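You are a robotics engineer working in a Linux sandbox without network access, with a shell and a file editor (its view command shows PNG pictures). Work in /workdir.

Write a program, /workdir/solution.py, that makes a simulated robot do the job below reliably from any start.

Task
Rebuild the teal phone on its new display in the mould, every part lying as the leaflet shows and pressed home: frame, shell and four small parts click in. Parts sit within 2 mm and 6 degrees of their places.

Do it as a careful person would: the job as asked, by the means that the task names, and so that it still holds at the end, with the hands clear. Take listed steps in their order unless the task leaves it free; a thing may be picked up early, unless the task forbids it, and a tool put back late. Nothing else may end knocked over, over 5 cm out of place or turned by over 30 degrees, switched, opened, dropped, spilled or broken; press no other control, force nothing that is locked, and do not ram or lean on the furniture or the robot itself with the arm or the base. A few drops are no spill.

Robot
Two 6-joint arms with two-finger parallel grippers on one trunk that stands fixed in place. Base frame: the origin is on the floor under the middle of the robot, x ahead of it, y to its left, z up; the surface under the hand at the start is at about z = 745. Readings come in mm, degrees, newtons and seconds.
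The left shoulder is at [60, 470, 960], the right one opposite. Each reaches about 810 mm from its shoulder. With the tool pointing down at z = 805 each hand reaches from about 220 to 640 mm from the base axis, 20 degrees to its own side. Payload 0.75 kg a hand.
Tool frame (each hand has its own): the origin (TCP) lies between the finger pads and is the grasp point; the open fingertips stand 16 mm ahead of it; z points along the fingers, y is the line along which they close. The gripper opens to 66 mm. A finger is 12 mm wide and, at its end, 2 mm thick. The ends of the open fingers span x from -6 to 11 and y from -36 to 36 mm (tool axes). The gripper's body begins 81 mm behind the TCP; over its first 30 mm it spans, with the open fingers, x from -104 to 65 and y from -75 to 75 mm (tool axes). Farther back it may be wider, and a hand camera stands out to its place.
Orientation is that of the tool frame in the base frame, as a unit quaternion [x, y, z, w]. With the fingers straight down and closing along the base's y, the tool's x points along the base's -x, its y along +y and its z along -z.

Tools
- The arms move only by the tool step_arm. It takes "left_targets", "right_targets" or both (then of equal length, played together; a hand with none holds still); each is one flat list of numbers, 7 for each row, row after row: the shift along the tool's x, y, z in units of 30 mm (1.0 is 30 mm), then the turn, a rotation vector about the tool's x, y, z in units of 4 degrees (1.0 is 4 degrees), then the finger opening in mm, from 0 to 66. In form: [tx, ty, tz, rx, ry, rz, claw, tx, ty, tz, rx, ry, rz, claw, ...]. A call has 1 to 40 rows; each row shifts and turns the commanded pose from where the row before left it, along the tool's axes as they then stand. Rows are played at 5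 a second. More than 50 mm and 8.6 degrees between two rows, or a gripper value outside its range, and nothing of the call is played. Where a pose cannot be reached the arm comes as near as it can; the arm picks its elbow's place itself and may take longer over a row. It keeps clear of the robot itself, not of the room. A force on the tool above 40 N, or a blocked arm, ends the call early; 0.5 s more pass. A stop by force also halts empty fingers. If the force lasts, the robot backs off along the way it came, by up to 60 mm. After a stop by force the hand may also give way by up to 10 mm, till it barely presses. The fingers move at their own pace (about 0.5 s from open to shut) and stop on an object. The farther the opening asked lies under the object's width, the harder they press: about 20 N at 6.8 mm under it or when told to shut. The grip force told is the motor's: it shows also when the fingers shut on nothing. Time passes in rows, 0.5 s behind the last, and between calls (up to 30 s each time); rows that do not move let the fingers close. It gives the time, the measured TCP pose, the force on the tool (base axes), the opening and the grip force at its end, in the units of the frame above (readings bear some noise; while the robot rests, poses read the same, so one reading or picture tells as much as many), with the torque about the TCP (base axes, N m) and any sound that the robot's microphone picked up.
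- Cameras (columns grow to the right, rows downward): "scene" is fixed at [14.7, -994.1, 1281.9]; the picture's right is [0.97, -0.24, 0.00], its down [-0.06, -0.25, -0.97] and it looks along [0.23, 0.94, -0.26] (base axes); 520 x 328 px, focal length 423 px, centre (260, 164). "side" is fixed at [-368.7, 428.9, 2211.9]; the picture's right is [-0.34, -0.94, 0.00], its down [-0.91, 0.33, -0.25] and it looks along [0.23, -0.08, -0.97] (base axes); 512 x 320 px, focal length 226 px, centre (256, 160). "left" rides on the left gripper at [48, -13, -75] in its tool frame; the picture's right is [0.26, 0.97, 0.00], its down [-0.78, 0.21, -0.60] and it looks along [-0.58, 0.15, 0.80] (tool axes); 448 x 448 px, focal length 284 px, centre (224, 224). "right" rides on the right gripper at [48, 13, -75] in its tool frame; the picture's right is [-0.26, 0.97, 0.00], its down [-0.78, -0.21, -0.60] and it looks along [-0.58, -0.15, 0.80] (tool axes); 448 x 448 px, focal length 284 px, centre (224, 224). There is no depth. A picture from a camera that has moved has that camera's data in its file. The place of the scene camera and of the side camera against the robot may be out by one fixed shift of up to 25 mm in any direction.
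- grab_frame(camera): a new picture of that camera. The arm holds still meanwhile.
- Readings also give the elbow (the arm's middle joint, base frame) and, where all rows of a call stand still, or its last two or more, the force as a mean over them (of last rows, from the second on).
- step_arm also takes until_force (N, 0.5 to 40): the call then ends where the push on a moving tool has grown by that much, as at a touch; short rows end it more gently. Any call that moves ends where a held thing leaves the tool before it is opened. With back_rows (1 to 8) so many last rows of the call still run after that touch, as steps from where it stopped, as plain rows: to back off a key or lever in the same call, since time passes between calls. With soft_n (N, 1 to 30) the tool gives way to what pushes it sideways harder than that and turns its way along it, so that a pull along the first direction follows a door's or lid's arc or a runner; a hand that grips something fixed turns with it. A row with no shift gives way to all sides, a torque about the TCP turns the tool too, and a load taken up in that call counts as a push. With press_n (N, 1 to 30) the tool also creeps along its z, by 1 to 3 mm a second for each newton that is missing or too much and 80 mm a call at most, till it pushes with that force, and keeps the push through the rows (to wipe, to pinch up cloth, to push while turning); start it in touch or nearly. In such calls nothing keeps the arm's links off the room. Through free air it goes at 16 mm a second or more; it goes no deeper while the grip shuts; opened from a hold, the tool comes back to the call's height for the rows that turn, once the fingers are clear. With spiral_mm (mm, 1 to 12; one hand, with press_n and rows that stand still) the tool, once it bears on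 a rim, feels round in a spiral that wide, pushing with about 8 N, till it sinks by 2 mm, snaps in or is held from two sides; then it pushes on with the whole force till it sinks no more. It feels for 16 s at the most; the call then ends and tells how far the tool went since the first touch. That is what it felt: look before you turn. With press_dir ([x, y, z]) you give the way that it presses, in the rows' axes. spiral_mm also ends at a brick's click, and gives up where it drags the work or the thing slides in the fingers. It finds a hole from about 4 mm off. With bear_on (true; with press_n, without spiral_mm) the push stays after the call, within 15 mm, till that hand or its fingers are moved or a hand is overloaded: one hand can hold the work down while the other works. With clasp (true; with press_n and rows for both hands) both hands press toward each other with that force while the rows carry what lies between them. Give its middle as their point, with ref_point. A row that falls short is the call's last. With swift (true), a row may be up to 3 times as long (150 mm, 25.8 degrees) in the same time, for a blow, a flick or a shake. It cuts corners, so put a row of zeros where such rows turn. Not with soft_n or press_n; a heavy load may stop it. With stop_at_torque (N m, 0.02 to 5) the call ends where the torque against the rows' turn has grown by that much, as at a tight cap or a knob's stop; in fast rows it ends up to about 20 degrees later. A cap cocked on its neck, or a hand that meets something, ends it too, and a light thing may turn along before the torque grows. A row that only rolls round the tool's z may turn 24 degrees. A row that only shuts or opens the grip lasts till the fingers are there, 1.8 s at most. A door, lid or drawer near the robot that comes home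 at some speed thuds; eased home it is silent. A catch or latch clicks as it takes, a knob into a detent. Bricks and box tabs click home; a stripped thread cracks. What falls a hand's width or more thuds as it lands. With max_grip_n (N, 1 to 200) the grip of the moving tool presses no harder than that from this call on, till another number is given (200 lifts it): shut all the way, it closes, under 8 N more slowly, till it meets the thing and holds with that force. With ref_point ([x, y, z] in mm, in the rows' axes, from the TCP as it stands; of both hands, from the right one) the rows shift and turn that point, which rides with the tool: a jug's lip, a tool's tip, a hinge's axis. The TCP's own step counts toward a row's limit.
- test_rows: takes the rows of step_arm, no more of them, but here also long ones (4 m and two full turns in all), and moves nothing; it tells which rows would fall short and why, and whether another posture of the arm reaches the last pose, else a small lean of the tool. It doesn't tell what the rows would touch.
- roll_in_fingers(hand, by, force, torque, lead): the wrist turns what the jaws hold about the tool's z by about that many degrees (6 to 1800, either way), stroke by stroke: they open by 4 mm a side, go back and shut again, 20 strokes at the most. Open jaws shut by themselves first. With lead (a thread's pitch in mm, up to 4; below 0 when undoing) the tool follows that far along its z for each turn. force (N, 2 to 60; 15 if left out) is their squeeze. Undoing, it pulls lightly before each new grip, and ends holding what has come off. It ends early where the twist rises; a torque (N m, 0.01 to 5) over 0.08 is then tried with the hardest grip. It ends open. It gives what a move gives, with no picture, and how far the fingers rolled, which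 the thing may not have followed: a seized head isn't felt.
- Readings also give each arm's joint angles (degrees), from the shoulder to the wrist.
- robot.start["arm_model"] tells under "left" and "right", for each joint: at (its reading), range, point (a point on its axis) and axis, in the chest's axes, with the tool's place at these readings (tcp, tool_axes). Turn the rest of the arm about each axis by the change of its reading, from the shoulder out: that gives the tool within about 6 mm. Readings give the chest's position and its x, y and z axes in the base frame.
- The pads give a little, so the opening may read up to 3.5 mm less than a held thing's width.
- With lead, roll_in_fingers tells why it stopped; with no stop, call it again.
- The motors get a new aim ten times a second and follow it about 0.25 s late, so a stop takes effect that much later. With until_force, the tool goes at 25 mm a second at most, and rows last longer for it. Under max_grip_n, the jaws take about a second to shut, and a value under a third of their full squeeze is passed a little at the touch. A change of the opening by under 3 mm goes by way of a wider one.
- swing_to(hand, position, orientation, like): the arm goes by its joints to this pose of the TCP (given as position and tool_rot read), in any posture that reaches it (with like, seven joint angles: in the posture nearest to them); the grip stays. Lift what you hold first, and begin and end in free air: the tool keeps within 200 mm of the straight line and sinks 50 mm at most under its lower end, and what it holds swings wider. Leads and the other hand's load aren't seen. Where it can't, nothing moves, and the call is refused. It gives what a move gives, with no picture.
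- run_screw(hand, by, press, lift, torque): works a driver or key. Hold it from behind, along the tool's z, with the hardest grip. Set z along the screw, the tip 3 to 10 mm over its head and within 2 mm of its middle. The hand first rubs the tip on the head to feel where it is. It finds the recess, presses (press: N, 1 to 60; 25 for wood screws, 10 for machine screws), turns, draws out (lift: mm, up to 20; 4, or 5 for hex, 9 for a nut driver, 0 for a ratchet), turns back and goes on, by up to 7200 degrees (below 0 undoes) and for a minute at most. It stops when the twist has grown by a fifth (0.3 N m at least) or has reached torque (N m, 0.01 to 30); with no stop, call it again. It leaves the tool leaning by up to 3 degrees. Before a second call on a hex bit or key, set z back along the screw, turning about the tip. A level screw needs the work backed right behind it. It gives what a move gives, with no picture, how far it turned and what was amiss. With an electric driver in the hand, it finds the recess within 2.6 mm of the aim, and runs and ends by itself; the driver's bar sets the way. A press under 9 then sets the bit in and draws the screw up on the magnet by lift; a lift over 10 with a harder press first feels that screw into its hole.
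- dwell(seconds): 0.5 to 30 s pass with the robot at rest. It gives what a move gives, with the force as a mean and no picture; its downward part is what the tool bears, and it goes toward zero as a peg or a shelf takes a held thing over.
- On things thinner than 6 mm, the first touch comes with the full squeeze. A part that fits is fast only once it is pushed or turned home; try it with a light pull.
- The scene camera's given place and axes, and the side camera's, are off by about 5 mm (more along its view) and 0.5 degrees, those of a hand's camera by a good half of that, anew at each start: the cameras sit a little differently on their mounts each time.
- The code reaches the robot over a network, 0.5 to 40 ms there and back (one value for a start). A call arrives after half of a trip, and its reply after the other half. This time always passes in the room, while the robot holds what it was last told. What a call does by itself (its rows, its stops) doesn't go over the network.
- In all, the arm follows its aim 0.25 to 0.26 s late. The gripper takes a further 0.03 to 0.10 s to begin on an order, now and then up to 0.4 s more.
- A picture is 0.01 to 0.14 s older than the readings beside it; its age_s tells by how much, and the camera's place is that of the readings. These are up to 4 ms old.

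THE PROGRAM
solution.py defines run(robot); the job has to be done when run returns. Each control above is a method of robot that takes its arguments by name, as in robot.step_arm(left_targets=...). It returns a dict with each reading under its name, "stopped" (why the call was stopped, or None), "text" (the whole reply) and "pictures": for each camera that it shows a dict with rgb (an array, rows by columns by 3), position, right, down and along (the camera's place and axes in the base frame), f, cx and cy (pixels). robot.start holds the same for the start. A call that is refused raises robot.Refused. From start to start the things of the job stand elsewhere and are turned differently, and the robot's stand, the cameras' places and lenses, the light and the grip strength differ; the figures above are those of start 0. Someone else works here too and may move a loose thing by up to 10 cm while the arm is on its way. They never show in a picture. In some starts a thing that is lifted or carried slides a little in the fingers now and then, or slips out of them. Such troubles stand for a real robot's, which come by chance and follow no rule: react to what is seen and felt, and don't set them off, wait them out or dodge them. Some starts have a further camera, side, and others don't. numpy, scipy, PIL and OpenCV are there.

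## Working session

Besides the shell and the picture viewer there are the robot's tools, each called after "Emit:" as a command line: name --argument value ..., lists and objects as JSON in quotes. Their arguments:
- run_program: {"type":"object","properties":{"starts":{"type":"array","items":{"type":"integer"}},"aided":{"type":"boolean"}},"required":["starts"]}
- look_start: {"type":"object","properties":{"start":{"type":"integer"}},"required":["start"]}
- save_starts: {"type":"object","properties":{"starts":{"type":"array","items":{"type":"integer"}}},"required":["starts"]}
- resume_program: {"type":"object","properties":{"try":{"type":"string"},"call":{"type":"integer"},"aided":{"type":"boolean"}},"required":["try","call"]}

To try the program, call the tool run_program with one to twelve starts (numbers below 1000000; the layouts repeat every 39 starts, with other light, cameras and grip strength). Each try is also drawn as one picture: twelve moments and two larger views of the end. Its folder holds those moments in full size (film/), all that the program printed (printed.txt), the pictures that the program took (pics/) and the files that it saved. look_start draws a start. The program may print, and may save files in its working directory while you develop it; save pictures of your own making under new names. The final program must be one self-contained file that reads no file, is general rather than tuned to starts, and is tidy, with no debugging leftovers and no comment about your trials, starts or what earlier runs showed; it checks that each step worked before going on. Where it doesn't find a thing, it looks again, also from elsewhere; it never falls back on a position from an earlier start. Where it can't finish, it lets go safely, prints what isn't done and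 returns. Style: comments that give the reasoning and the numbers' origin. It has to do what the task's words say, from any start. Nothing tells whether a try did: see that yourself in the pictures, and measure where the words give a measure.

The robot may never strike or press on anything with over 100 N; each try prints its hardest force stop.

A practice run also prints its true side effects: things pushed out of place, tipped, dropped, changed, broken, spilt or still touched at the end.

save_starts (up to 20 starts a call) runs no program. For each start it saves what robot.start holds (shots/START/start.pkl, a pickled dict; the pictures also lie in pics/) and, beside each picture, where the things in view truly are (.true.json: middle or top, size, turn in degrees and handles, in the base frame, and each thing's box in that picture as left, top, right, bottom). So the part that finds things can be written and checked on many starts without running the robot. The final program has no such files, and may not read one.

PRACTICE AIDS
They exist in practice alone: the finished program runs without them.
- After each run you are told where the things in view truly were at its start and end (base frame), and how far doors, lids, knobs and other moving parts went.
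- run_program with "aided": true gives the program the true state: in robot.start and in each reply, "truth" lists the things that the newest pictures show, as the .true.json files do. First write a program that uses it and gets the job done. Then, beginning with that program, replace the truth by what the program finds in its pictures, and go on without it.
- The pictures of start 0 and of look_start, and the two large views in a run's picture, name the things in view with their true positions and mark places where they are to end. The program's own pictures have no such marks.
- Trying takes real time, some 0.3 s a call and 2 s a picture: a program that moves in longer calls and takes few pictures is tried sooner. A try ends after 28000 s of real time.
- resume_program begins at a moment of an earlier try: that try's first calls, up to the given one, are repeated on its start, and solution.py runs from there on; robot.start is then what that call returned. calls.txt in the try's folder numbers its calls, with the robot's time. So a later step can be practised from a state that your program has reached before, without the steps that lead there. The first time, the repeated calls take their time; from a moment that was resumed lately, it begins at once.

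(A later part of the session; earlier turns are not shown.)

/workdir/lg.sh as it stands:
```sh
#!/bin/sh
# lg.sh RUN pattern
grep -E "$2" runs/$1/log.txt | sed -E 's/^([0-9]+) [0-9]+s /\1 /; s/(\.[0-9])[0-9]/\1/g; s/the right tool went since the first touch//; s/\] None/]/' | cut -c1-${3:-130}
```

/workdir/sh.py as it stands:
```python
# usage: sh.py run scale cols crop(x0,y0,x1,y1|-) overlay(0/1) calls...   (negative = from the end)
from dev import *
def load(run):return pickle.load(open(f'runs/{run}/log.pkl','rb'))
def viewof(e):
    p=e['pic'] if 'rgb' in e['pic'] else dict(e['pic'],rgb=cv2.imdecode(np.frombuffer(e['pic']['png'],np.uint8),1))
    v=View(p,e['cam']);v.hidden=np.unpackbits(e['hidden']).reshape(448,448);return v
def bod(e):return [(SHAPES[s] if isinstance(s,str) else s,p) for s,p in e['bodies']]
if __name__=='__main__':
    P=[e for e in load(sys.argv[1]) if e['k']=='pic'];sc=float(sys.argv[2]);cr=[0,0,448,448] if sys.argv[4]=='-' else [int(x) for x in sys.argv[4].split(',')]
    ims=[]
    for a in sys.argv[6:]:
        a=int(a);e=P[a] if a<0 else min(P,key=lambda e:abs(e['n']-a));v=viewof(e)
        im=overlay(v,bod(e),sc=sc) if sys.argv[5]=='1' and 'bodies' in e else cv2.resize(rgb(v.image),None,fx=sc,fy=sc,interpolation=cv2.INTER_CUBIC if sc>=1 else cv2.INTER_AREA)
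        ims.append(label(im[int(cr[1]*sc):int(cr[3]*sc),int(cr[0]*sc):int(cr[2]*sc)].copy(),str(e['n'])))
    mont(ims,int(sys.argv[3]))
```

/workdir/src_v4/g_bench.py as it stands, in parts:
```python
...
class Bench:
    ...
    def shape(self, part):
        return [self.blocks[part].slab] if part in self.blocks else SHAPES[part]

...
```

```bash
cd /workdir; for s in 1 4 8 9 10; do echo "== $s"; ./lg.sh 031_start$s "TROUBLE|STUCK|AGAIN|MISSED|STRAY|FINISHED|CRASH|SLID|now |pull|SABO|DONE|PULL" 130 | awk '{k=$2 $3 $4 $5 $6 $7; if(k!=p)print; p=k}' | head -60; done; ls -la runs/031_start*/log.pkl; tail -3 runs/031_start9/log.txt; cat runs/031_start9/printed.txt | tail; free -m; dmesg 2>/dev/null | tail -3
```

```text
== 1
41 now modules [440.5 -268.5 745.1] -84.6 [0.0 0.0 -0.2 0.4 -2.5 0.8]
72 now mould [283.0 -39.3 745.4] -87.6 [0.0 -0.1 0.2 -1.8 2.3 -3.5]
152 DONE display
184 TEXT ['stopped (left hand): the held thing left the tool; the commanded pose is now the measured one'] stopped (left hand): th
184 TROUBLE frame Astray [523.1 350.1 765.4]
202 STRAY frame panels [511.5 349.9 755.4] [-0.1 10.4 0.0] -94.4 up T [522.0, 357.0, 759.0] yaw -93.0 tilt 10 [745.0, 773.0]
284 DONE frame
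307 MISSED 0.3
311 TROUBLE vib Astray [355.1 -198.4 758.2]
318 SABOTAGED
322 STRAY vib mould [348.0 -140.1 744.3] [0.0 0.0 0.0] 65.1 True T [340.0, -139.0, 747.0] yaw 101.0 tilt 180 [745.0, 749.0]
353 MISSED 0.2
356 TROUBLE vib Astray [347.7 -140.0 744.0]
367 STRAY vib mould [348.6 -137.5 743.4] [0.0 0.0 0.0] 65.1 False T [340.0, -139.0, 747.0] yaw 101.0 tilt 180 [745.0, 749.0]
422 TROUBLE vib Astray [296.3 -262.5 743.7]
435 STRAY vib modules [296.3 -262.7 743.3] [0.0 0.0 0.0] 74.6 False T [287.0, -264.0, 747.0] yaw 111.0 tilt 180 [745.0, 749.0]
466 TROUBLE vib Astray [295.2 -266.8 751.9]
479 STRAY vib modules [295.2 -265.7 743.1] [0.0 0.0 0.0] -105.5 True T [286.0, -267.0, 749.0] yaw 164.0 tilt 90 [744.0, 755.0]
509 TROUBLE vib Astray [294.5 -268.8 750.1]
518 STRAY vib modules [295.6 -265.6 743.3] [0.0 0.0 0.0] -118.5 up T [287.0, -267.0, 747.0] yaw -118.0 tilt 0 [745.0, 749.0]
518 PULLTEST
530 pull vib [0.6 0.0 1.3] 15.3 [12.1 -20.2]
537 TROUBLE vib Astray [307.7 -285.7 743.4]
546 STRAY vib modules [309.5 -277.5 743.4] [0.0 0.0 0.0] -118.9 up T [301.0, -279.0, 747.0] yaw -119.0 tilt 0 [745.0, 749.0]
624 DONE vib
663 TROUBLE speaker Astray [312.2 -310.5 744.1]
674 STRAY speaker modules [311.4 -310.8 743.3] [0.0 0.0 0.0] -74.9 False T [303.0, -312.0, 747.0] yaw -75.0 tilt 0 [745.0, 749.0]
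705 TROUBLE speaker Astray [311.0 -307.2 752.8]
746 STRAY speaker mould [187.8 -169.5 743.5] [0.0 0.0 0.0] -68.9 up T [302.0, -310.0, 754.0] yaw 105.0 tilt 90 [745.0, 764.0]
756 TROUBLE speaker Trouble it found no way there; nothing moved
779 TEXT ['stops so far: 1', "stopped (right hand): the arm was blocked (hand on the robot's body); the commanded pose is now the 
779 TROUBLE speaker Trouble stopped (right hand): the arm was blocked (hand on the robot's body); the commanded pose is now the me
791 TEXT ['stops so far: 2', "stopped (right hand): the arm was blocked (hand on the robot's body); the commanded pose is now the 
791 TROUBLE speaker Trouble stopped (right hand): the arm was blocked (hand on the robot's body); the commanded pose is now the me
803 TEXT ['stops so far: 3', "stopped (right hand): the arm was blocked (hand on the robot's body); the commanded pose is now the 
803 TROUBLE speaker Trouble stopped (right hand): the arm was blocked (hand on the robot's body); the commanded pose is now the me
815 TEXT ['stops so far: 4', "stopped (right hand): the arm was blocked (hand on the robot's body); the commanded pose is now the 
815 TROUBLE speaker Trouble stopped (right hand): the arm was blocked (hand on the robot's body); the commanded pose is now the me
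827 TEXT ['stops so far: 5', "stopped (right hand): the arm was blocked (hand on the robot's body); the commanded pose is now the 
827 TROUBLE speaker Trouble stopped (right hand): the arm was blocked (hand on the robot's body); the commanded pose is now the me
839 TEXT ['stops so far: 6', "stopped (right hand): the arm was blocked (hand on the robot's body); the commanded pose is now the 
839 TROUBLE speaker Trouble stopped (right hand): the arm was blocked (hand on the robot's body); the commanded pose is now the me
850 TROUBLE speaker Trouble it found no way there; nothing moved
873 TEXT ['stops so far: 7', "stopped (right hand): the arm was blocked (hand on the robot's body); the commanded pose is now the 
873 TROUBLE speaker Trouble stopped (right hand): the arm was blocked (hand on the robot's body); the commanded pose is now the me
885 TEXT ['stops so far: 8', "stopped (right hand): the arm was blocked (hand on the robot's body); the commanded pose is now the 
885 TROUBLE speaker Trouble stopped (right hand): the arm was blocked (hand on the robot's body); the commanded pose is now the me
897 TEXT ['stops so far: 9', "stopped (right hand): the arm was blocked (hand on the robot's body); the commanded pose is now the 
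897 TROUBLE speaker Trouble stopped (right hand): the arm was blocked (hand on the robot's body); the commanded pose is now the me
909 TEXT ['stops so far: 10', "stopped (right hand): the arm was blocked (hand on the robot's body); the commanded pose is now the
909 TROUBLE speaker Trouble stopped (right hand): the arm was blocked (hand on the robot's body); the commanded pose is now the me
920 TROUBLE speaker Trouble it found no way there; nothing moved
998 TEXT ['stops so far: 11', "stopped (right hand): the arm was blocked (hand on the robot's body); the commanded pose is now the
998 TROUBLE speaker Trouble stopped (right hand): the arm was blocked (hand on the robot's body); the commanded pose is now the me
999 STUCK Stuck('test time')
1026 now mould [551.8 194.0 743.3] -93.9 [0.0 0.1 0.0 -2.0 2.1 -3.8]
1048 now modules [551.8 -79.7 743.1] -69.2 [0.0 0.2 -0.1 0.5 -2.4 0.5]
1049 FINISHED 1 3
== 4
42 now modules [442.0 -269.6 744.7] -86.9 [0.0 0.0 -0.1 2.8 0.7 -1.5]
74 now mould [276.9 -43.2 744.2] -89.5 [0.0 0.1 -0.1 1.8 0.9 -0.8]
103 TEXT ['stopped (left hand): the held thing left the tool; the commanded pose is now the measured one'] stopped (left hand): th
103 TROUBLE display Astray [438.5 294.1 766.3]
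135 STRAY display panels [439.2 298.4 757.7] [0.0 0.0 0.0] -81.1 up T [440.0, 293.0, 759.0] yaw -81.0 tilt 0 [758.0, 760.0]
212 DONE display
307 DONE frame
347 TROUBLE selfie Astray [313.0 -292.1 743.8]
356 STRAY selfie modules [313.1 -291.8 742.9] [0.0 0.0 0.0] -90.2 False T [318.0, -297.0, 747.0] yaw -91.0 tilt 0 [745.0, 750.0]
386 TROUBLE selfie Astray [313.3 -294.7 750.2]
431 STUCK Stuck('the selfie camera was not found')
468 TROUBLE jack Astray [301.3 -313.7 744.0]
479 STRAY jack modules [301.5 -312.4 743.1] [0.0 0.0 0.0] -73.5 False T [306.0, -318.0, 747.0] yaw -76.0 tilt 0 [745.0, 749.0]
511 TROUBLE jack Astray [301.6 -308.7 752.0]
520 STRAY jack modules [309.6 -283.3 743.2] [0.0 0.0 0.0] 27.1 True T [307.0, -315.0, 752.0] yaw -69.0 tilt 90 [745.0, 759.0]
548 MISSED 0.6
552 TROUBLE jack Astray [309.8 -282.9 745.1]
569 STRAY jack modules [301.9 -311.0 743.4] [0.0 0.0 0.0] 101.3 True T [307.0, -315.0, 752.0] yaw -69.0 tilt 90 [745.0, 759.0]
599 TROUBLE jack Astray [302.2 -308.5 749.1]
604 SABOTAGED
608 STRAY jack modules [302.9 -313.4 743.7] [0.0 0.0 0.0] 101.7 False T [307.0, -318.0, 747.0] yaw 101.0 tilt 180 [745.0, 749.0]
638 TROUBLE jack Astray [303.8 -309.5 752.0]
651 STRAY jack modules [303.5 -312.7 743.8] [0.0 0.0 0.0] -86.0 True T [308.0, -316.0, 752.0] yaw 18.0 tilt 90 [745.0, 759.0]
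711 TROUBLE jack Astray [300.5 -308.5 744.6]
720 STRAY jack modules [299.2 -309.3 743.8] [0.0 0.0 0.0] -155.4 True T [305.0, -313.0, 752.0] yaw 5.0 tilt 90 [745.0, 759.0]
748 MISSED 3.9
752 TROUBLE jack Astray [300.9 -307.6 745.0]
765 STRAY jack modules [301.3 -308.1 743.9] [0.0 0.0 0.0] 110.7 True T [306.0, -312.0, 752.0] yaw 11.0 tilt 90 [745.0, 759.0]
765 STUCK Stuck('test time')
791 now mould [506.5 97.6 744.1] -93.4 [0.0 0.1 -0.0 1.7 0.8 -1.0]
812 now modules [497.2 -142.8 745.7] -85.5 [0.0 -0.2 0.0 2.7 0.7 -1.9]
813 FINISHED 1 2
== 8
43 now modules [439.8 -279.6 745.4] -89.8 [0.0 -0.2 0.3 0.2 1.2 2.2]
74 now mould [294.0 -32.0 748.1] -88.1 [0.0 0.0 -0.3 2.8 1.6 -1.7]
154 DONE display
234 DONE frame
279 TROUBLE ear Astray [308.7 -252.3 744.6]
288 STRAY ear modules [309.1 -251.5 743.6] [0.0 0.0 0.0] -14.2 False T [315.0, -252.0, 747.0] yaw -15.0 tilt 0 [745.0, 749.0]
318 TROUBLE ear Astray [308.7 -254.6 751.7]
347 STRAY ear mould [331.6 -112.2 755.2] [0.0 0.0 0.0] -91.5 up T [316.0, -253.0, 752.0] yaw -15.0 tilt 90 [745.0, 759.0]
367 MISSED 0.3
370 TROUBLE ear Astray [331.6 -112.5 755.0]
383 STRAY ear mould [244.6 -12.2 754.9] [0.0 0.0 0.0] -144.3 up T [316.0, -253.0, 752.0] yaw -15.0 tilt 90 [745.0, 759.0]
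395 pull ear [2.6 2.3 8.5] 2.7 [4.0 92.7]
402 TROUBLE ear Astray [248.7 80.6 742.5]
413 STRAY ear mould [289.9 120.5 742.5] [0.0 0.0 0.0] -99.5 up T [316.0, -253.0, 752.0] yaw -15.0 tilt 90 [745.0, 759.0]
417 TROUBLE ear Trouble out of reach
618 STUCK Stuck('the earpiece could not be fitted')
639 MISSED 3.5
643 TROUBLE charge Astray [496.5 -262.8 756.9]
652 SABOTAGED
656 STRAY charge modules [487.3 -259.5 754.9] [-9.4 14.0 1.1] 89.2 False T [470.0, -244.0, 751.0] yaw -103.0 tilt 166 [747.0, 756.
678 MISSED 0.0
682 TROUBLE charge Astray [487.6 -259.5 755.0]
697 STRAY charge modules [417.5 -204.4 761.1] [0.0 0.0 0.0] -18.4 up T [475.0, -242.0, 751.0] yaw -104.0 tilt 166 [747.0, 756.0]
717 MISSED 0.0
721 TROUBLE charge Astray [419.7 -204.6 761.0]
738 STRAY charge modules [468.7 -241.8 748.5] [0.0 0.0 0.0] 75.4 False T [475.0, -242.0, 751.0] yaw -104.0 tilt 166 [747.0, 756.0]
780 TROUBLE charge Astray [316.7 -251.9 756.7]
793 STRAY charge modules [311.2 -251.6 743.0] [0.0 0.0 0.0] 64.2 False T [318.0, -252.0, 748.0] yaw -112.0 tilt 163 [742.0, 754.0]
821 TROUBLE charge Astray [312.0 -254.3 760.3]
830 STRAY charge modules [317.2 -243.8 743.2] [0.0 0.0 -0.0] 48.2 up T [324.0, -245.0, 747.0] yaw 48.0 tilt 0 [745.0, 749.0]
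830 PULLTEST
841 pull charge [1.4 0.6 4.2] 10.8 [-28.2 -12.1]
848 TROUBLE charge Astray [289.0 -255.9 742.9]
857 STRAY charge modules [304.8 -247.0 742.9] [0.0 0.0 0.0] 46.5 up T [310.0, -248.0, 747.0] yaw 46.0 tilt 0 [745.0, 749.0]
906 TROUBLE charge Trouble the mould is not where it was
924 TROUBLE charge Astray [249.8 -92.9 743.3]
960 TROUBLE charge Trouble the mould was not found
1426 STUCK Stuck('the charging board could not be fitted')
1440 TROUBLE bring the mould was not found
1508 now modules [544.9 -118.8 744.2] -94.4 [0.0 -0.1 0.3 0.3 1.0 2.4]
1509 FINISHED 0 2
== 9
40 now modules [433.2 -261.3 744.3] -77.9 [0.0 0.1 -0.0 0.8 -0.7 -2.6]
77 now mould [296.7 -36.2 743.8] -87.0 [0.0 0.3 -0.8 0.7 0.2 -0.1]
152 DONE display
227 DONE frame
311 DONE main
352 TROUBLE shield Astray [297.0 -268.9 743.5]
363 STRAY shield modules [296.5 -268.7 743.7] [0.0 0.0 0.0] -15.1 False T [295.0, -270.0, 746.0] yaw -15.0 tilt 0 [745.0, 747.0]
394 TROUBLE shield Astray [295.8 -272.9 755.1]
399 SABOTAGED
403 STRAY shield modules [300.4 -256.8 744.3] [0.0 0.0 0.0] -15.3 False T [299.0, -259.0, 746.0] yaw -16.0 tilt 180 [745.0, 747.0]
433 TROUBLE shield Astray [300.0 -260.0 757.5]
== 10
41 now modules [434.6 -263.8 745.7] -81.8 [0.0 -0.0 -0.0 2.3 1.7 1.6]
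72 now mould [274.7 -43.6 744.2] -89.5 [0.0 0.6 -0.4 5.5 -0.5 -4.0]
151 DONE display
245 DONE frame
267 now panels [494.5 352.6 744.4] -100.2 [0.0 0.4 -0.4 5.3 -0.5 -4.4]
350 DONE shell
401 TROUBLE glass Astray [299.6 -294.0 743.8]
414 STRAY glass modules [299.0 -294.0 744.7] [0.0 0.0 0.0] -74.9 False T [307.0, -299.0, 746.0] yaw -66.0 tilt 0 [745.0, 748.0]
447 TROUBLE glass Astray [300.6 -297.3 751.2]
464 STRAY glass modules [171.3 -320.3 743.8] [0.0 0.0 -0.0] -77.4 False T [308.0, -303.0, 751.0] yaw 14.0 tilt 90 [744.0, 759.0]
466 TROUBLE glass Trouble the mould is not where it was
481 TROUBLE glass Trouble it found no way there; nothing moved
962 STUCK Stuck('the camera glass could not be fitted')
983 now panels [567.9 333.3 744.3] -99.6 [0.0 0.4 -0.4 5.3 -0.6 -4.5]
1009 now mould [522.4 113.6 745.6] -92.4 [0.0 0.4 -0.5 5.3 -0.5 -4.6]
1031 now modules [417.8 -105.6 743.4] -93.9 [0.0 0.6 -0.6 2.2 1.9 2.0]
1032 FINISHED 2 3
-rw-r--r-- 1 agent agent 19498502 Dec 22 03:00 runs/031_start1/log.pkl
-rw-r--r-- 1 agent agent 20356154 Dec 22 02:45 runs/031_start10/log.pkl
-rw-r--r-- 1 agent agent 72836925 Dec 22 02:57 runs/031_start12/log.pkl
-rw-r--r-- 1 agent agent 69923529 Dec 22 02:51 runs/031_start26/log.pkl
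-rw-r--r-- 1 agent agent 87004641 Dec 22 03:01 runs/031_start29/log.pkl
-rw-r--r-- 1 agent agent 75767343 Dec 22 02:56 runs/031_start31/log.pkl
-rw-r--r-- 1 agent agent 22392470 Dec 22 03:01 runs/031_start4/log.pkl
-rw-r--r-- 1 agent agent 21004179 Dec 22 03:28 runs/031_start42/log.pkl
-rw-r--r-- 1 agent agent 66552822 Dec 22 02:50 runs/031_start45/log.pkl
-rw-r--r-- 1 agent agent 13778485 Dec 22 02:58 runs/031_start46/log.pkl
-rw-r--r-- 1 agent agent 14545112 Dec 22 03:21 runs/031_start8/log.pkl
466 670s guess shield 0.29 [275.6 -64.1 773.1] -166.67 176.13 T [299.0, -262.0, 758.0] yaw -16.0 tilt 90 [745.0, 770.0]
466 670s guess shield -0.21 [272.1 -117.7 760.3] -83.39 180.00 T [299.0, -262.0, 758.0] yaw -16.0 tilt 90 [745.0, 770.0]
466 670s guess shield -0.59 [326.6 -110.8 766.7] 33.37 145.78 T [299.0, -262.0, 758.0] yaw -16.0 tilt 90 [745.0, 770.0]
               total        used        free      shared  buff/cache   available
Mem:            3987         376        3628          13         211        3610
Swap:              0           0           0
```

```bash
cd /workdir; awk '$1>=705 && $1<=748' runs/031_start1/log.txt | grep -E "guess|close|measure|STRAY" | cut -c1-110 | head -40; echo; awk '$1>=318 && $1<=348' runs/031_start8/log.txt | grep -E "guess|close|measure|STRAY" | cut -c1-110 | head -30;  echo; awk '$1>=386 && $1<=400' runs/031_start4/log.txt | grep -E "guess|close|measure|STRAY" | cut -c1-110 | head -30; ls runs/031_start1/pics | head -5
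```

```text
710 890s guess speaker -0.92 [370.4 -335.4 759.5] -64.20 64.34 T [302.0, -310.0, 754.0] yaw 105.0 tilt 90 [745
710 890s guess speaker -1.10 [310.5 -307.0 752.9] -120.17 90.00 T [302.0, -310.0, 754.0] yaw 105.0 tilt 90 [74
710 890s guess speaker -1.71 [328.1 -243.5 751.0] 92.81 62.62 T [302.0, -310.0, 754.0] yaw 105.0 tilt 90 [745.
714 926s guess speaker -0.96 [311.0 -306.6 753.0] 122.99 90.53 T [302.0, -310.0, 754.0] yaw 105.0 tilt 90 [745
714 926s guess speaker -2.51 [371.0 -335.6 760.6] -63.55 78.85 T [302.0, -310.0, 754.0] yaw 105.0 tilt 90 [745
714 926s guess speaker -2.71 [330.9 -246.0 754.8] -160.16 115.89 T [302.0, -310.0, 754.0] yaw 105.0 tilt 90 [7
718 948s guess speaker 0.88 [208.2 -283.7 743.5] 51.83 0.00 T [302.0, -310.0, 754.0] yaw 105.0 tilt 90 [745.0,
718 948s guess speaker 0.87 [209.9 -331.9 743.5] 31.24 0.00 T [302.0, -310.0, 754.0] yaw 105.0 tilt 90 [745.0,
718 948s guess speaker 0.82 [208.8 -308.9 743.5] -46.08 0.00 T [302.0, -310.0, 754.0] yaw 105.0 tilt 90 [745.0
722 984s guess speaker 2.07 [383.5 -443.2 747.7] 165.38 180.00 T [302.0, -310.0, 754.0] yaw 105.0 tilt 90 [745
726 1026s close speaker -1.55 [378.0 -440.4 752.9] -75.70 90.00
726 1026s measure speaker 0.08 5 [-0.05 -0.37 -0.22 2.42 -1.33 1.24]
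726 1026s guess speaker -0.49 [365.2 -436.1 750.0] -178.66 90.59 T [302.0, -310.0, 754.0] yaw 105.0 tilt 90 [7
726 1026s guess speaker -1.49 [347.5 -446.7 750.0] 1.84 89.92 T [302.0, -310.0, 754.0] yaw 105.0 tilt 90 [745.
730 1062s guess speaker -1.58 [321.7 -104.3 774.4] 49.07 178.91 T [302.0, -310.0, 754.0] yaw 105.0 tilt 90 [74
730 1062s guess speaker -2.28 [288.9 -109.2 775.1] -89.34 109.54 T [302.0, -310.0, 754.0] yaw 105.0 tilt 90 [7
730 1062s guess speaker -2.56 [262.0 -101.1 760.5] -95.69 179.99 T [302.0, -310.0, 754.0] yaw 105.0 tilt 90 [7
734 1098s guess speaker -0.24 [488.5 -329.5 766.0] -178.18 180.00 T [302.0, -310.0, 754.0] yaw 105.0 tilt 90 [
734 1098s guess speaker -0.49 [504.9 -319.3 766.0] 177.89 180.00 T [302.0, -310.0, 754.0] yaw 105.0 tilt 90 [7
734 1098s guess speaker -3.72 [484.0 -310.9 766.0] 176.03 180.00 T [302.0, -310.0, 754.0] yaw 105.0 tilt 90 [7
738 1135s guess speaker -1.93 [207.8 -354.0 753.8] -135.00 116.54 T [302.0, -310.0, 754.0] yaw 105.0 tilt 90 [
738 1135s guess speaker -2.09 [211.7 -384.4 752.0] 31.76 64.79 T [302.0, -310.0, 754.0] yaw 105.0 tilt 90 [745
738 1135s guess speaker -2.35 [208.4 -405.6 750.0] 5.42 90.00 T [302.0, -310.0, 754.0] yaw 105.0 tilt 90 [745.
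742 1171s guess speaker 10.32 [188.0 -185.4 750.8] -132.62 46.28 T [302.0, -310.0, 754.0] yaw 105.0 tilt 90 [7
746 1211s close speaker 13.09 [187.8 -169.5 743.5] 111.06 0.00
746 1211s measure speaker 0.00 0 [-0.00 0.00 0.00 -0.00 0.00 0.00]
746 1211s STRAY speaker mould [187.8 -169.5 743.5] [0.00 0.00 0.00] -68.94 up T [302.0, -310.0, 754.0] yaw 105

323 338s guess ear -0.23 [309.6 -253.1 749.2] 136.23 70.27 T [316.0, -253.0, 752.0] yaw -15.0 tilt 90 [745.0, 
323 338s guess ear -0.55 [359.9 -344.8 761.4] 0.10 1.45 T [316.0, -253.0, 752.0] yaw -15.0 tilt 90 [745.0, 759
323 338s guess ear -1.63 [343.6 -208.6 752.0] 31.15 90.00 T [316.0, -253.0, 752.0] yaw -15.0 tilt 90 [745.0, 7
327 345s guess ear 0.52 [309.5 -253.3 749.2] 131.25 70.20 T [316.0, -253.0, 752.0] yaw -15.0 tilt 90 [745.0, 7
327 345s guess ear -2.60 [313.2 -199.5 748.7] -45.55 61.49 T [316.0, -253.0, 752.0] yaw -15.0 tilt 90 [745.0, 
327 345s guess ear -2.62 [307.9 -186.6 748.8] -51.49 60.46 T [316.0, -253.0, 752.0] yaw -15.0 tilt 90 [745.0, 
331 355s guess ear -2.60 [228.3 -320.3 748.9] -91.87 65.59 T [316.0, -253.0, 752.0] yaw -15.0 tilt 90 [745.0, 
331 355s guess ear -2.61 [218.5 -288.1 749.1] -93.03 68.32 T [316.0, -253.0, 752.0] yaw -15.0 tilt 90 [745.0, 
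331 355s guess ear -2.61 [222.5 -306.9 749.0] -94.65 66.84 T [316.0, -253.0, 752.0] yaw -15.0 tilt 90 [745.0, 
335 369s guess ear 1.50 [359.4 -345.0 761.4] -179.64 5.30 T [316.0, -253.0, 752.0] yaw -15.0 tilt 90 [745.0, 7
339 392s close ear -0.13 [360.0 -344.9 761.4] 0.81 4.02
339 392s measure ear 0.26 30 [1.17 -0.73 -0.15 -7.10 4.05 1.42]
339 392s guess ear -3.83 [368.3 -343.3 754.5] -141.47 57.70 T [316.0, -253.0, 752.0] yaw -15.0 tilt 90 [745.0,
339 392s guess ear -4.39 [338.1 -323.0 754.7] -98.40 64.05 T [316.0, -253.0, 752.0] yaw -15.0 tilt 90 [745.0, 
343 413s guess ear 3.66 [331.6 -112.1 755.2] 88.52 0.17 T [316.0, -253.0, 752.0] yaw -15.0 tilt 90 [745.0, 759
347 442s close ear 4.64 [331.6 -112.2 755.2] 88.45 0.00
347 442s measure ear 0.03 3 [0.00 0.49 -0.24 0.10 -0.28 -0.56]
347 442s STRAY ear mould [331.6 -112.2 755.2] [0.00 0.00 0.00] -91.55 up T [316.0, -253.0, 752.0] yaw -15.0 ti

391 572s guess selfie 0.50 [313.5 -296.2 746.8] -8.11 88.77 T [320.0, -298.0, 749.0] yaw 89.0 tilt 90 [745.0, 
391 572s guess selfie -1.68 [357.2 -242.3 761.9] 155.34 102.16 T [320.0, -298.0, 749.0] yaw 89.0 tilt 90 [745.
391 572s guess selfie -2.12 [356.2 -233.3 751.6] -17.49 60.90 T [320.0, -298.0, 749.0] yaw 89.0 tilt 90 [745.0
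395 579s guess selfie 1.23 [313.8 -296.4 746.9] 91.11 90.38 T [320.0, -298.0, 749.0] yaw 89.0 tilt 90 [745.0, 
395 579s guess selfie -3.38 [342.3 -226.6 751.2] 126.75 53.96 T [320.0, -298.0, 749.0] yaw 89.0 tilt 90 [745.0
395 579s guess selfie -3.93 [356.4 -236.9 751.5] 26.24 55.58 T [320.0, -298.0, 749.0] yaw 89.0 tilt 90 [745.0,
399 589s guess selfie -2.96 [235.5 -357.8 745.7] -95.35 63.12 T [320.0, -298.0, 749.0] yaw 89.0 tilt 90 [745.0
399 589s guess selfie -2.97 [230.4 -325.5 745.8] 175.78 64.92 T [320.0, -298.0, 749.0] yaw 89.0 tilt 90 [745.0
399 589s guess selfie -2.97 [224.1 -361.4 745.8] -95.78 65.75 T [320.0, -298.0, 749.0] yaw 89.0 tilt 90 [745.0
000_left.json
000_left.png
000_right.json
000_right.png
000_scene.json
```

```bash
cd /workdir; awk '$1>=284 && $1<=308' runs/031_start1/log.txt | cut -c1-150; echo; awk '$1>=282 && $1<=303' runs/031_start42/log.txt | cut -c1-150;  echo; awk '$1>=409 && $1<=443' runs/031_start42/log.txt | cut -c1-150; cat mm.py
```

```text
284 328s fix mould 5 1.00 124 [-0.40 0.94 -0.00 0.10 0.02 -0.04] sd [0.18 0.28 0.11 0.09 0.12 0.05]
284 328s phone 0.15 [0.20 -0.99 -0.00 0.00 -0.00 -0.15]
284 328s measure frame 0.79 695 [-0.01 0.30 -0.66 -0.03 -0.14 -0.10]
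284 328s INSPECT frame 0.79 [-0.01 0.30 -0.66 -0.03 -0.14 -0.10] 0.41 -0.50 T [297.0, -36.0, 771.0] yaw -86.0 tilt 0 [769.0, 774.0]
284 328s DONE frame
287 335s sight mould 0.81 [310.0 -33.3 745.0] -84.00
287 335s fix mould 16 0.99 545 [-7.13 0.67 -2.27 0.43 -0.15 -2.36] sd [0.38 0.43 0.34 0.11 0.11 0.07]
289 337s fix mould 9 0.95 535 [-0.31 0.17 0.28 0.42 -0.10 0.08] sd [0.20 0.20 0.14 0.08 0.09 0.05]
289 337s grasp vib [0.00 0.00 1.48] -0.00 8.30 20.30 False None
289 337s goal [294.8 -242.7 744.6] -105.00
297 344s fix modules 9 0.96 323 [-0.02 0.16 -0.10 -0.27 0.15 0.00] sd [0.05 0.04 0.09 0.07 0.06 0.02]
297 344s measure vib 0.62 15 [0.38 -0.08 0.00 -0.00 0.00 -0.00]
300 346s fix modules 9 0.92 245 [-0.14 0.30 -0.17 -0.27 0.14 -0.01] sd [0.04 0.03 0.08 0.08 0.08 0.03]
300 346s measure vib 0.57 12 [0.06 0.00 0.00 -0.00 0.00 -0.00]
306 350s at part vib [0.26 0.09 0.16 -0.19 0.15 0.14] -0.04 -3.50
307 352s MISSED 0.30

292 285s fix modules 9 0.96 350 [0.01 -0.47 -0.13 -0.19 -0.01 -0.05] sd [0.05 0.04 0.09 0.08 0.06 0.02]
292 285s measure vib 0.90 36 [0.07 -0.02 -0.00 0.00 -0.00 -0.00]
295 287s fix modules 9 0.95 300 [-0.02 -0.44 -0.32 -0.12 0.01 -0.05] sd [0.04 0.03 0.08 0.08 0.07 0.03]
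295 287s measure vib 0.90 36 [0.00 -0.01 -0.00 0.00 -0.00 -0.00]
301 292s at part vib [0.26 0.51 0.04 -0.28 0.29 -0.13] 0.07 -3.50
302 293s MISSED 0.00

409 440s fix modules 9 0.87 131 [-0.29 0.25 0.15 0.22 -0.21 0.18] sd [0.06 0.09 0.16 0.12 0.13 0.07]
409 440s close vib 8.30 [313.5 -245.9 742.4] 94.19 0.25
409 440s measure vib 1.00 80 [0.34 0.38 0.99 -0.04 -0.35 -0.00]
409 440s STRAY vib modules [313.1 -245.6 742.4] [0.00 0.00 0.00] -96.81 up T [314.0, -242.0, 747.0] yaw -103.0 tilt 0 [745.0, 749.0]
409 440s grasp vib [0.00 0.00 1.80] -0.00 8.30 20.30 True 1.80
409 440s goal [312.6 18.6 767.3] -88.65
423 456s fix modules 9 0.81 188 [-0.08 -0.19 0.13 0.28 -0.10 0.05] sd [0.06 0.08 0.16 0.10 0.08 0.05]
423 456s measure vib 0.00 0 [0.00 0.00 0.00 0.00 -0.00 0.00]
426 458s fix modules 9 0.57 113 [0.23 -0.34 0.21 0.26 -0.09 0.06] sd [0.07 0.07 0.17 0.10 0.09 0.06]
426 458s measure vib 0.00 0 [0.00 0.00 0.00 0.00 0.00 -0.00]
430 461s felt 1.17 [np.float64(2.7), np.float64(2.7), np.float64(1.8), np.float64(2.0)] 10.55
436 465s fix modules 9 0.58 114 [0.05 0.00 -0.06 0.24 0.03 0.04] sd [0.07 0.07 0.17 0.10 0.09 0.06]
436 465s measure vib 0.00 0 [0.00 0.00 0.00 0.00 -0.00 -0.00]
442 470s at part vib [0.43 0.31 0.21 -0.01 0.25 -0.40] -0.20 -4.60
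443 471s MISSED 0.10
# mm.py scale cols crop run:call ...
from sh import *
sc=float(sys.argv[1]);cr=[0,0,448,448] if sys.argv[3]=='-' else [int(x) for x in sys.argv[3].split(',')];ims=[];C={}
for a in sys.argv[4:]:
    r,n=a.split(':');ov=n.endswith('o');n=int(n.rstrip('o'));r=r.replace('_','_start')
    if r not in C:C={r:[e for e in load(r) if e['k']=='pic']}
    e=min(C[r],key=lambda e:abs(e['n']-n));v=viewof(e)
    im=overlay(v,bod(e),sc=sc) if ov and 'bodies' in e else cv2.resize(rgb(v.image),None,fx=sc,fy=sc,interpolation=cv2.INTER_CUBIC if sc>=1 else cv2.INTER_AREA)
    if not ov:im=(255*(im/255.)**.75).astype(np.uint8)
    ims.append(label(im[int(cr[1]*sc):int(cr[3]*sc),int(cr[0]*sc):int(cr[2]*sc)].copy(),f"{r[-2:]}:{e['n']}"))
mont(ims,int(sys.argv[2]))
```

```bash
cd /workdir; ls runs/031_start42/pics | grep png | sed -n 50,110p | tr '\n' ' '; sed -n 288,310p runs/031_start42/calls.txt | cut -c1-200; cat sh.py
```

```text
1136_right.png 1138_right.png 1140_right.png 1142_right.png 1144_right.png 1146_right.png 1149_right.png 114_left.png 1157_right.png 116_left.png 1179_right.png 1182_right.png 1195_right.png 119_left.png 1201_right.png 1203_right.png 1219_right.png 121_left.png 1221_right.png 1223_right.png 1225_right.png 1227_right.png 1229_right.png 1231_right.png 1233_right.png 1236_right.png 123_left.png 1244_right.png 125_left.png 1264_right.png 1267_right.png 1277_right.png 127_left.png 1282_right.png 1284_right.png 1286_right.png 1288_right.png 1290_right.png 1292_right.png 1294_right.png 1296_right.png 1298_right.png 1301_right.png 130_left.png 1311_right.png 1333_right.png 1336_right.png 133_left.png 1346_right.png 1352_right.png 1355_right.png 1357_right.png 1359_right.png 1361_right.png 1363_right.png 1365_right.png 1367_right.png 1369_right.png 1372_right.png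 1381_right.png 1402_right.png 288 281.9 s grab_frame
289 283.1 s step_arm
290 283.1 s grab_frame
291 285.4 s step_arm
292 285.4 s grab_frame
293 286.5 s swing_to
294 287.3 s swing_to
295 287.3 s grab_frame
296 288.2 s swing_to
297 289.0 s swing_to
298 289.7 s swing_to
299 290.4 s swing_to
300 291.1 s swing_to
301 291.9 s swing_to
302 293.4 s step_arm
303 294.3 s step_arm
304 295.0 s swing_to
305 295.8 s swing_to
306 296.6 s swing_to
307 297.3 s swing_to
308 299.3 s step_arm
309 299.3 s grab_frame
310 300.7 s step_arm
# usage: sh.py run scale cols crop(x0,y0,x1,y1|-) overlay(0/1) calls...   (negative = from the end)
from dev import *
def load(run):return pickle.load(open(f'runs/{run}/log.pkl','rb'))
def viewof(e):
    p=e['pic'] if 'rgb' in e['pic'] else dict(e['pic'],rgb=cv2.imdecode(np.frombuffer(e['pic']['png'],np.uint8),1))
    v=View(p,e['cam']);v.hidden=np.unpackbits(e['hidden']).reshape(448,448);return v
def bod(e):return [(SHAPES[s] if isinstance(s,str) else s,p) for s,p in e['bodies']]
if __name__=='__main__':
    P=[e for e in load(sys.argv[1]) if e['k']=='pic'];sc=float(sys.argv[2]);cr=[0,0,448,448] if sys.argv[4]=='-' else [int(x) for x in sys.argv[4].split(',')]
    ims=[]
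    for a in sys.argv[6:]:
        a=int(a);e=P[a] if a<0 else min(P,key=lambda e:abs(e['n']-a));v=viewof(e)
        im=overlay(v,bod(e),sc=sc) if sys.argv[5]=='1' and 'bodies' in e else cv2.resize(rgb(v.image),None,fx=sc,fy=sc,interpolation=cv2.INTER_CUBIC if sc>=1 else cv2.INTER_AREA)
        ims.append(label(im[int(cr[1]*sc):int(cr[3]*sc),int(cr[0]*sc):int(cr[2]*sc)].copy(),str(e['n'])))
    mont(ims,int(sys.argv[3]))
```

```bash
cd /workdir; cat > pp.py <<'E'
# pp.py scale cols crop run:call ...   straight from pics/
import sys,glob,cv2,numpy as np
sc=float(sys.argv[1]);cols=int(sys.argv[2]);cr=[0,0,448,448] if sys.argv[3]=='-' else [int(x) for x in sys.argv[3].split(',')];ims=[]
for a in sys.argv[4:]:
    r,ns=a.split(':');F={int(f.split('/')[-1].split('_')[0]):f for f in glob.glob(f'runs/{r.replace("_","_start")}/pics/*t.png')}
    for n in ns.split(','):
        k=min(F,key=lambda k:abs(k-int(n)));im=cv2.imread(F[k])[cr[1]:cr[3],cr[0]:cr[2]]
        im=cv2.resize(im,None,fx=sc,fy=sc,interpolation=cv2.INTER_CUBIC if sc>=1 else cv2.INTER_AREA);im=(255*(im/255.)**.8).astype(np.uint8)
        cv2.putText(im,f'{r[4:]}:{k}',(3,13),0,.45,(0,255,255),1);ims.append(im)
h,w=ims[0].shape[:2];M=np.zeros(((len(ims)+cols-1)//cols*h,cols*w,3),np.uint8)
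for k,i in enumerate(ims):r,c=divmod(k,cols);M[r*h:r*h+h,c*w:c*w+w]=i
cv2.imwrite('v/a.png',M)
E
python3 pp.py 1.6 4 120,110,330,290 031_42:292,295,309,311,423,426,436,449
```

```text
(no output)
```

View /workdir/v/a.png

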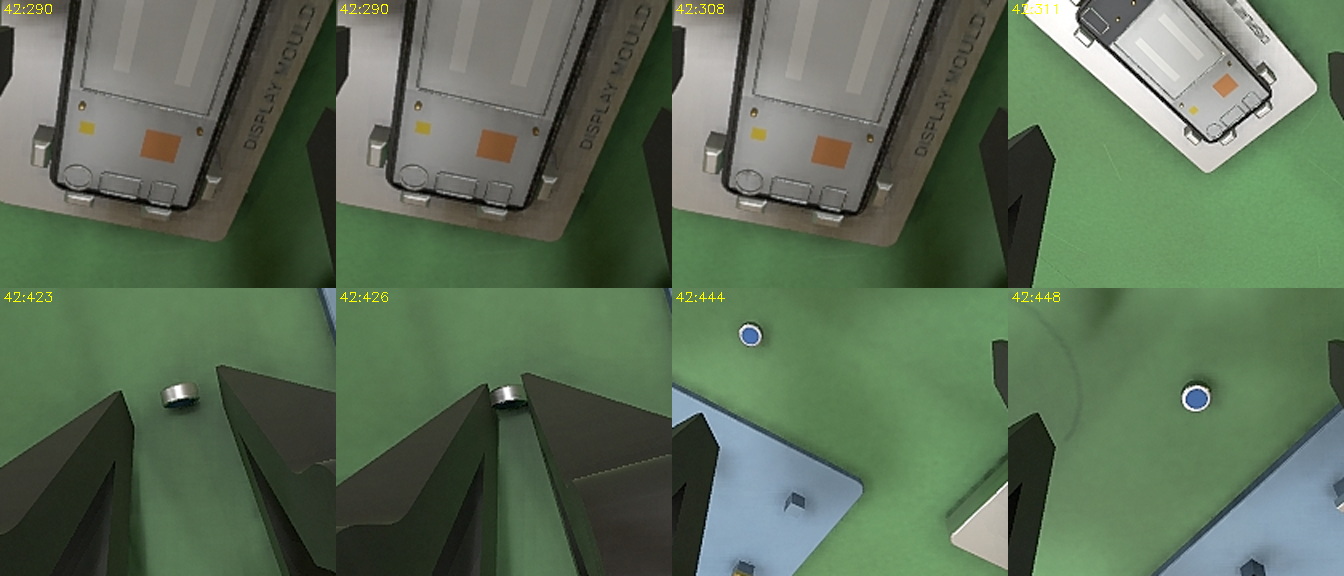

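```bash
cd /workdir; python3 - <<'E'
s=open('pp.py').read()
s=s.replace("""    for n in ns""","""    G=[int(l.split()[0]) for l in open(f'runs/{r.replace("_","_start")}/calls.txt') if 'grab_frame' in l];F=dict(zip(G,[F[k] for k in sorted(F) if k>0]))
    for n in ns""")
open('pp.py','w').write(s)
E
python3 pp.py 1.6 4 120,110,330,290 031_42:292,295,309,311,423,426,436,449
```

```text
(no output)
```

View /workdir/v/a.png

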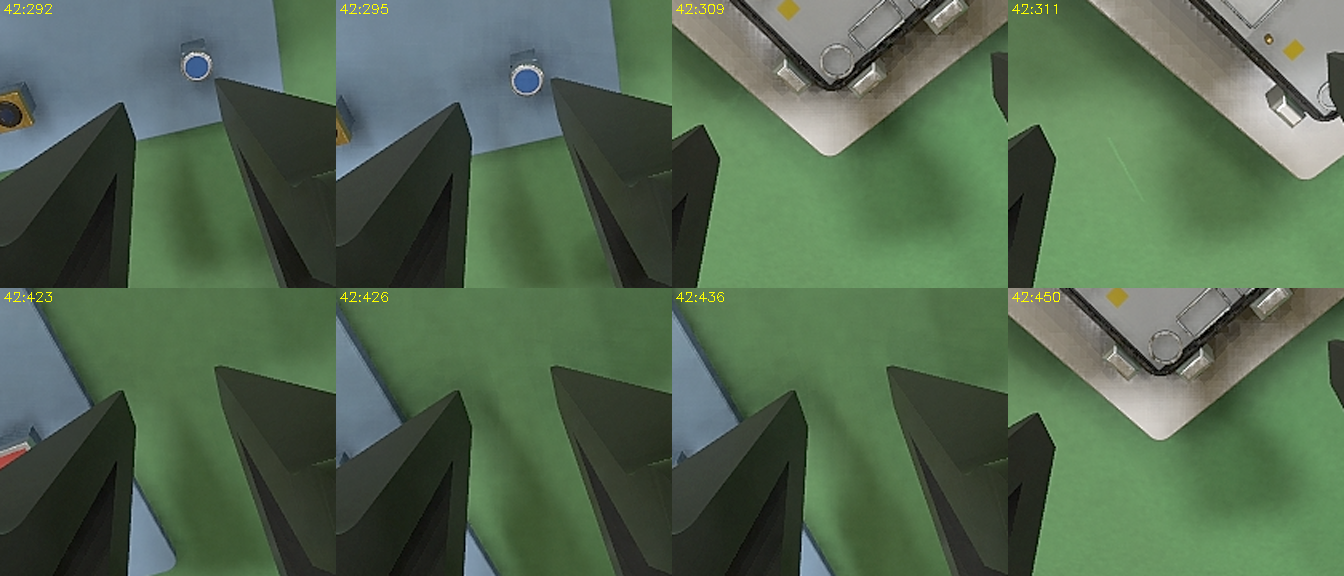

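```bash
cd /workdir; for r in runs/02[6-9]_* runs/030_* runs/031_*; do grep -A1 "at part vib" $r/log.txt | grep -v '^--' | paste - - | sed -E 's/[0-9]+s //g' | cut -c1-150 | sed "s/^/${r#runs/} /" ; done; grep -c MISSED runs/02[6-9]_*/log.txt runs/030*/log.txt | grep -v ':0'
```

```text
026_start0 213 at part vib [-0.59 -0.04 0.75 0.13 -0.28 0.18]	215 fix modules 9 0.64 85 [0.13 0.12 0.42 0.05 -0.12 0.04] sd [0.05 0.03 0.10 0.15 0.11 0.06]
026_start12 209 at part vib [-0.01 0.96 0.68 0.56 -0.10 -0.11]	211 fix modules 9 0.79 132 [0.11 -0.19 0.07 0.03 -0.02 -0.10] sd [0.05 0.02 0.14 0.13 0.13 0.04]
026_start2 207 at part vib [0.94 0.41 -0.41 -0.09 0.21 -0.13]	209 fix modules 9 0.82 148 [-0.01 -0.11 0.31 0.06 -0.08 -0.05] sd [0.05 0.02 0.16 0.11 0.14 0.04]
027_start0 171 at part vib [0.07 0.03 0.14 -0.28 0.14 -0.01] -0.04	173 fix modules 9 0.65 55 [0.26 -0.19 -0.07 -0.02 0.04 0.03] sd [0.08 0.03 0.19 0.16 0.15 0.06
027_start2 170 at part vib [2.12 -0.52 0.74 0.51 -0.18 -0.17] -0.75	172 fix modules 9 0.86 129 [0.28 -0.40 0.03 -0.03 0.04 0.02] sd [0.05 0.02 0.16 0.11 0.14 0.0
028_start0 169 at part vib [1.01 0.74 -0.03 -0.58 0.07 -0.37] 0.43 -4.90	171 fix modules 9 0.84 106 [-0.04 -0.20 0.25 -0.10 0.21 0.14] sd [0.04 0.03 0.09 0.11 0.
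028_start2 200 at part vib [0.18 -0.02 0.12 0.55 -0.62 0.15] -0.14 -3.60	205 TROUBLE vib Astray [362.9 -194.0 759.4]
028_start2 224 at part vib [0.57 0.77 1.27 0.29 -0.39 0.13] -1.06 -4.30	226 fix modules 9 0.97 168 [0.37 -0.29 0.05 -0.11 0.06 -0.01] sd [0.03 0.02 0.09 0.09 0.0
028_start26 190 at part vib [0.46 0.30 0.25 0.00 0.31 0.32] -0.13 -4.80	192 fix modules 9 0.87 122 [0.03 -0.22 -0.04 -0.09 0.19 -0.03] sd [0.04 0.03 0.09 0.11 0.1
028_start40 165 at part vib [0.95 0.34 -0.15 -0.43 0.54 0.21] 0.33 -3.70	167 fix modules 9 0.93 168 [0.02 -0.02 -0.05 -0.28 0.29 0.02] sd [0.04 0.02 0.10 0.09 0.0
028_start42 191 at part vib [-0.79 -0.36 -0.20 0.25 0.07 -0.35] 0.02 -3.90	193 fix modules 9 0.96 206 [0.02 -0.22 0.21 -0.05 -0.05 -0.06] sd [0.03 0.02 0.09 0.08 
028_start43 173 at part vib [0.46 0.54 0.60 0.04 -0.01 0.08] -0.52 -3.70	175 fix modules 9 0.86 129 [0.22 -0.54 -0.06 -0.05 0.06 0.02] sd [0.04 0.03 0.10 0.11 0.1
028_start44 183 at part vib [-0.11 0.54 0.11 -0.17 0.04 0.04] 0.20 -4.00	185 fix modules 9 0.95 190 [0.16 -0.35 0.29 -0.12 0.03 -0.07] sd [0.03 0.02 0.10 0.08 0.0
029_start12 187 at part vib [-0.30 0.27 0.23 -0.09 0.14 0.01] -0.03 -4.60	190 fix modules 9 0.97 147 [0.48 -0.29 -0.23 -0.06 0.13 0.01] sd [0.04 0.02 0.09 0.10 0.
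029_start31 180 at part vib [0.25 0.91 0.27 -0.19 0.67 0.21] -0.35 -3.80	183 fix modules 9 0.87 110 [-0.17 -0.02 0.43 -0.13 0.15 0.12] sd [0.04 0.03 0.10 0.14 0.1
030_start0 400 at part vib [-0.24 0.56 -0.14 -0.55 0.22 0.06] 0.15 -3.60	402 fix modules 9 0.86 104 [-0.24 -0.16 -0.07 -0.04 0.21 0.04] sd [0.04 0.04 0.09 0.11 0
030_start0 447 at part vib [0.38 0.42 1.27 -0.03 0.16 -0.16] -0.86 -3.50	449 fix mould 9 0.69 102 [0.07 -0.04 -0.07 -0.07 0.01 0.04] sd [0.20 0.22 0.21 0.08 0.14
030_start12 298 at part vib [0.27 0.24 0.09 -0.35 0.42 0.17] 0.04 -4.90	300 fix modules 9 0.99 158 [0.34 -0.23 -0.16 -0.11 0.09 0.08] sd [0.04 0.02 0.09 0.10 0.09
030_start2 272 at part vib [0.60 0.67 -0.20 -0.32 0.29 -0.02] 0.22 -3.90	274 fix modules 9 0.94 168 [0.02 -0.41 0.21 -0.17 0.15 -0.00] sd [0.03 0.02 0.10 0.10 0.
030_start26 277 at part vib [0.37 0.74 -0.21 -0.15 0.15 -0.18] 0.22 -4.00	279 fix modules 9 0.89 126 [0.16 -0.19 0.05 -0.16 0.19 0.01] sd [0.04 0.03 0.09 0.09 0.1
030_start29 271 at part vib [-0.09 -0.29 -0.16 -0.20 0.20 -0.05] 0.18 -4.00	273 fix modules 9 0.96 187 [0.14 -0.07 0.07 -0.01 -0.09 -0.06] sd [0.04 0.02 0.10 0.08
030_start3 333 at part vib [0.67 1.04 1.20 -0.44 0.35 -0.14] -1.19 -3.30	335 fix modules 9 0.93 184 [0.18 -0.30 -0.02 -0.09 0.10 0.05] sd [0.03 0.02 0.09 0.08 0.
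030_start31 254 at part vib [-0.15 0.26 0.21 -0.07 -0.03 -0.05] -0.20 -2.80	256 fix modules 9 0.87 111 [-0.15 -0.15 0.23 -0.13 0.15 0.07] sd [0.04 0.03 0.10 0.14 
030_start5 345 at part vib [0.28 0.81 0.10 -0.08 0.01 0.12] -0.00 -4.40	347 fix modules 9 0.84 147 [0.06 -0.23 0.16 -0.20 0.10 -0.03] sd [0.04 0.03 0.10 0.09 0.1
030_start5 393 at part vib [0.51 0.09 0.11 0.11 0.11 -0.30] -0.01 -3.80	395 fix mould 9 0.66 142 [0.01 -0.06 0.32 0.01 -0.07 0.06] sd [0.04 0.04 0.06 0.06 0.08 0
030_start5 430 at part vib [0.24 0.56 0.91 -0.09 0.08 -0.40] -0.80 -3.10	432 fix mould 9 0.65 151 [0.74 0.23 0.53 0.10 0.79 0.08] sd [0.04 0.04 0.06 0.07 0.08 0.
030_start6 413 at part vib [0.43 0.92 0.11 -0.05 0.12 0.22] 0.30 -3.70	415 fix modules 9 0.93 178 [-0.17 -0.10 0.14 -0.13 0.04 -0.02] sd [0.04 0.02 0.10 0.09 0.0
031_start1 306 at part vib [0.26 0.09 0.16 -0.19 0.15 0.14] -0.04 -3.50	307 MISSED 0.30
031_start1 352 at part vib [-1.26 -1.19 0.21 -0.11 0.10 -0.07] 0.15 -4.40	353 MISSED 0.20
031_start1 397 at part vib [-1.68 -0.05 0.09 0.09 -0.31 0.05] 0.07 -3.50	399 fix mould 9 0.54 37 [-0.21 0.05 -0.55 -0.10 0.01 0.11] sd [0.12 0.08 0.25 0.15 0.16 
031_start1 449 at part vib [0.53 -0.01 0.20 0.07 0.25 -0.06] 0.25 10.30	452 fix modules 9 0.90 106 [-0.15 0.17 -0.02 0.00 -0.06 0.06] sd [0.07 0.11 0.19 0.16 0.1
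031_start1 493 at part vib [0.39 -0.11 0.35 0.07 0.29 -0.13] 0.05 11.80	496 fix modules 9 0.80 73 [-0.05 0.29 -0.17 -0.01 0.02 -0.01] sd [0.09 0.15 0.21 0.16 0.1
031_start1 579 at part vib [-0.12 0.07 -0.52 -0.47 0.10 0.08] 0.44 -4.50	581 fix modules 9 0.46 59 [0.17 0.08 0.17 0.01 -0.00 -0.01] sd [0.17 0.42 0.25 0.11 0.13
031_start12 253 at part vib [0.05 0.59 0.42 -0.36 0.43 0.18] -0.49 -4.20	255 fix modules 9 0.95 145 [0.10 -0.34 -0.09 -0.11 0.09 -0.01] sd [0.04 0.02 0.09 0.11 0.
031_start26 290 at part vib [0.97 -0.08 -0.50 -0.21 0.34 -0.06] 0.42 -4.90	292 fix modules 9 0.85 118 [0.26 -0.41 0.29 -0.10 0.19 -0.01] sd [0.04 0.03 0.09 0.09 0
031_start29 332 at part vib [-0.08 0.43 -0.04 -0.09 0.21 0.04] 0.15 -4.60	334 fix modules 9 0.93 177 [0.29 0.02 0.25 -0.03 -0.12 -0.01] sd [0.04 0.02 0.10 0.08 0.
031_start31 272 at part vib [0.47 0.76 -0.24 -0.14 0.21 -0.23] 0.44 -4.30	274 fix modules 9 0.88 114 [0.08 -0.08 0.32 -0.17 0.18 0.06] sd [0.04 0.03 0.10 0.14 0.1
031_start42 301 at part vib [0.26 0.51 0.04 -0.28 0.29 -0.13] 0.07 -3.50	302 MISSED 0.00
031_start42 338 at part vib [-0.25 -1.05 0.06 0.20 -0.32 2.53] -0.08 -3.10	340 fix modules 9 0.86 250 [2.15 0.31 0.23 -0.03 -0.06 -0.21] sd [0.05 0.03 0.08 0.04 0
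031_start42 383 at part vib [0.02 0.81 0.09 -1.32 -0.08 1.50] -0.08 5.10	386 fix modules 9 0.85 92 [0.16 0.01 -0.06 0.03 -0.01 0.03] sd [0.09 0.13 0.26 0.17 0.17 
031_start42 442 at part vib [0.43 0.31 0.21 -0.01 0.25 -0.40] -0.20 -4.60	443 MISSED 0.10
031_start42 499 at part vib [0.18 0.24 0.41 -0.51 0.26 -0.07] -0.38 -4.10	501 fix modules 9 0.23 84 [0.33 0.04 0.06 0.23 -0.04 0.07] sd [0.09 0.08 0.16 0.07 0.10 
031_start42 559 at part vib [0.88 0.41 -0.34 -0.23 0.45 -0.23] -0.56 -2.50	561 fix mould 9 0.91 166 [-0.01 -1.07 0.29 0.02 -0.19 -0.11] sd [0.04 0.04 0.08 0.12 0.
031_start45 254 at part vib [0.46 -0.15 1.00 -0.04 0.38 0.35] -0.76 -4.20	256 fix modules 9 0.95 189 [0.09 -0.20 -0.22 -0.10 0.06 -0.03] sd [0.03 0.02 0.09 0.09 0
031_start46 250 at part vib [0.55 0.32 0.45 -0.33 0.03 -0.19] -0.15 -4.20	252 fix modules 9 0.91 176 [0.06 -0.09 -0.10 -0.19 0.30 0.09] sd [0.03 0.02 0.10 0.09 0.
031_start46 296 at part vib [0.13 0.30 -0.11 -0.19 0.33 0.14] 0.25 11.10	299 fix modules 9 1.00 119 [-0.19 -0.15 0.45 0.03 -0.09 -0.04] sd [0.06 0.08 0.17 0.17 0.
runs/030_start0/log.txt:1
runs/030_start12/log.txt:1
runs/030_start2/log.txt:1
runs/030_start3/log.txt:1
runs/030_start6/log.txt:12
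```

```bash
cd /workdir; grep -n "grab" runs/031_start1/calls.txt | awk '$1+0>675 && $1+0<716' | cut -d: -f2 | cut -d' ' -f1 | tr '\n' ' '; python3 pp.py 2 5 150,70,290,210 031_1:676,678,708,710,712 031_8:290,292,321,323,325 031_4:389,391,393,514,516 031_10:450,452,454 031_9:436,438
```

```text
676 678 680 683 688 691 708 710 712 714 
```

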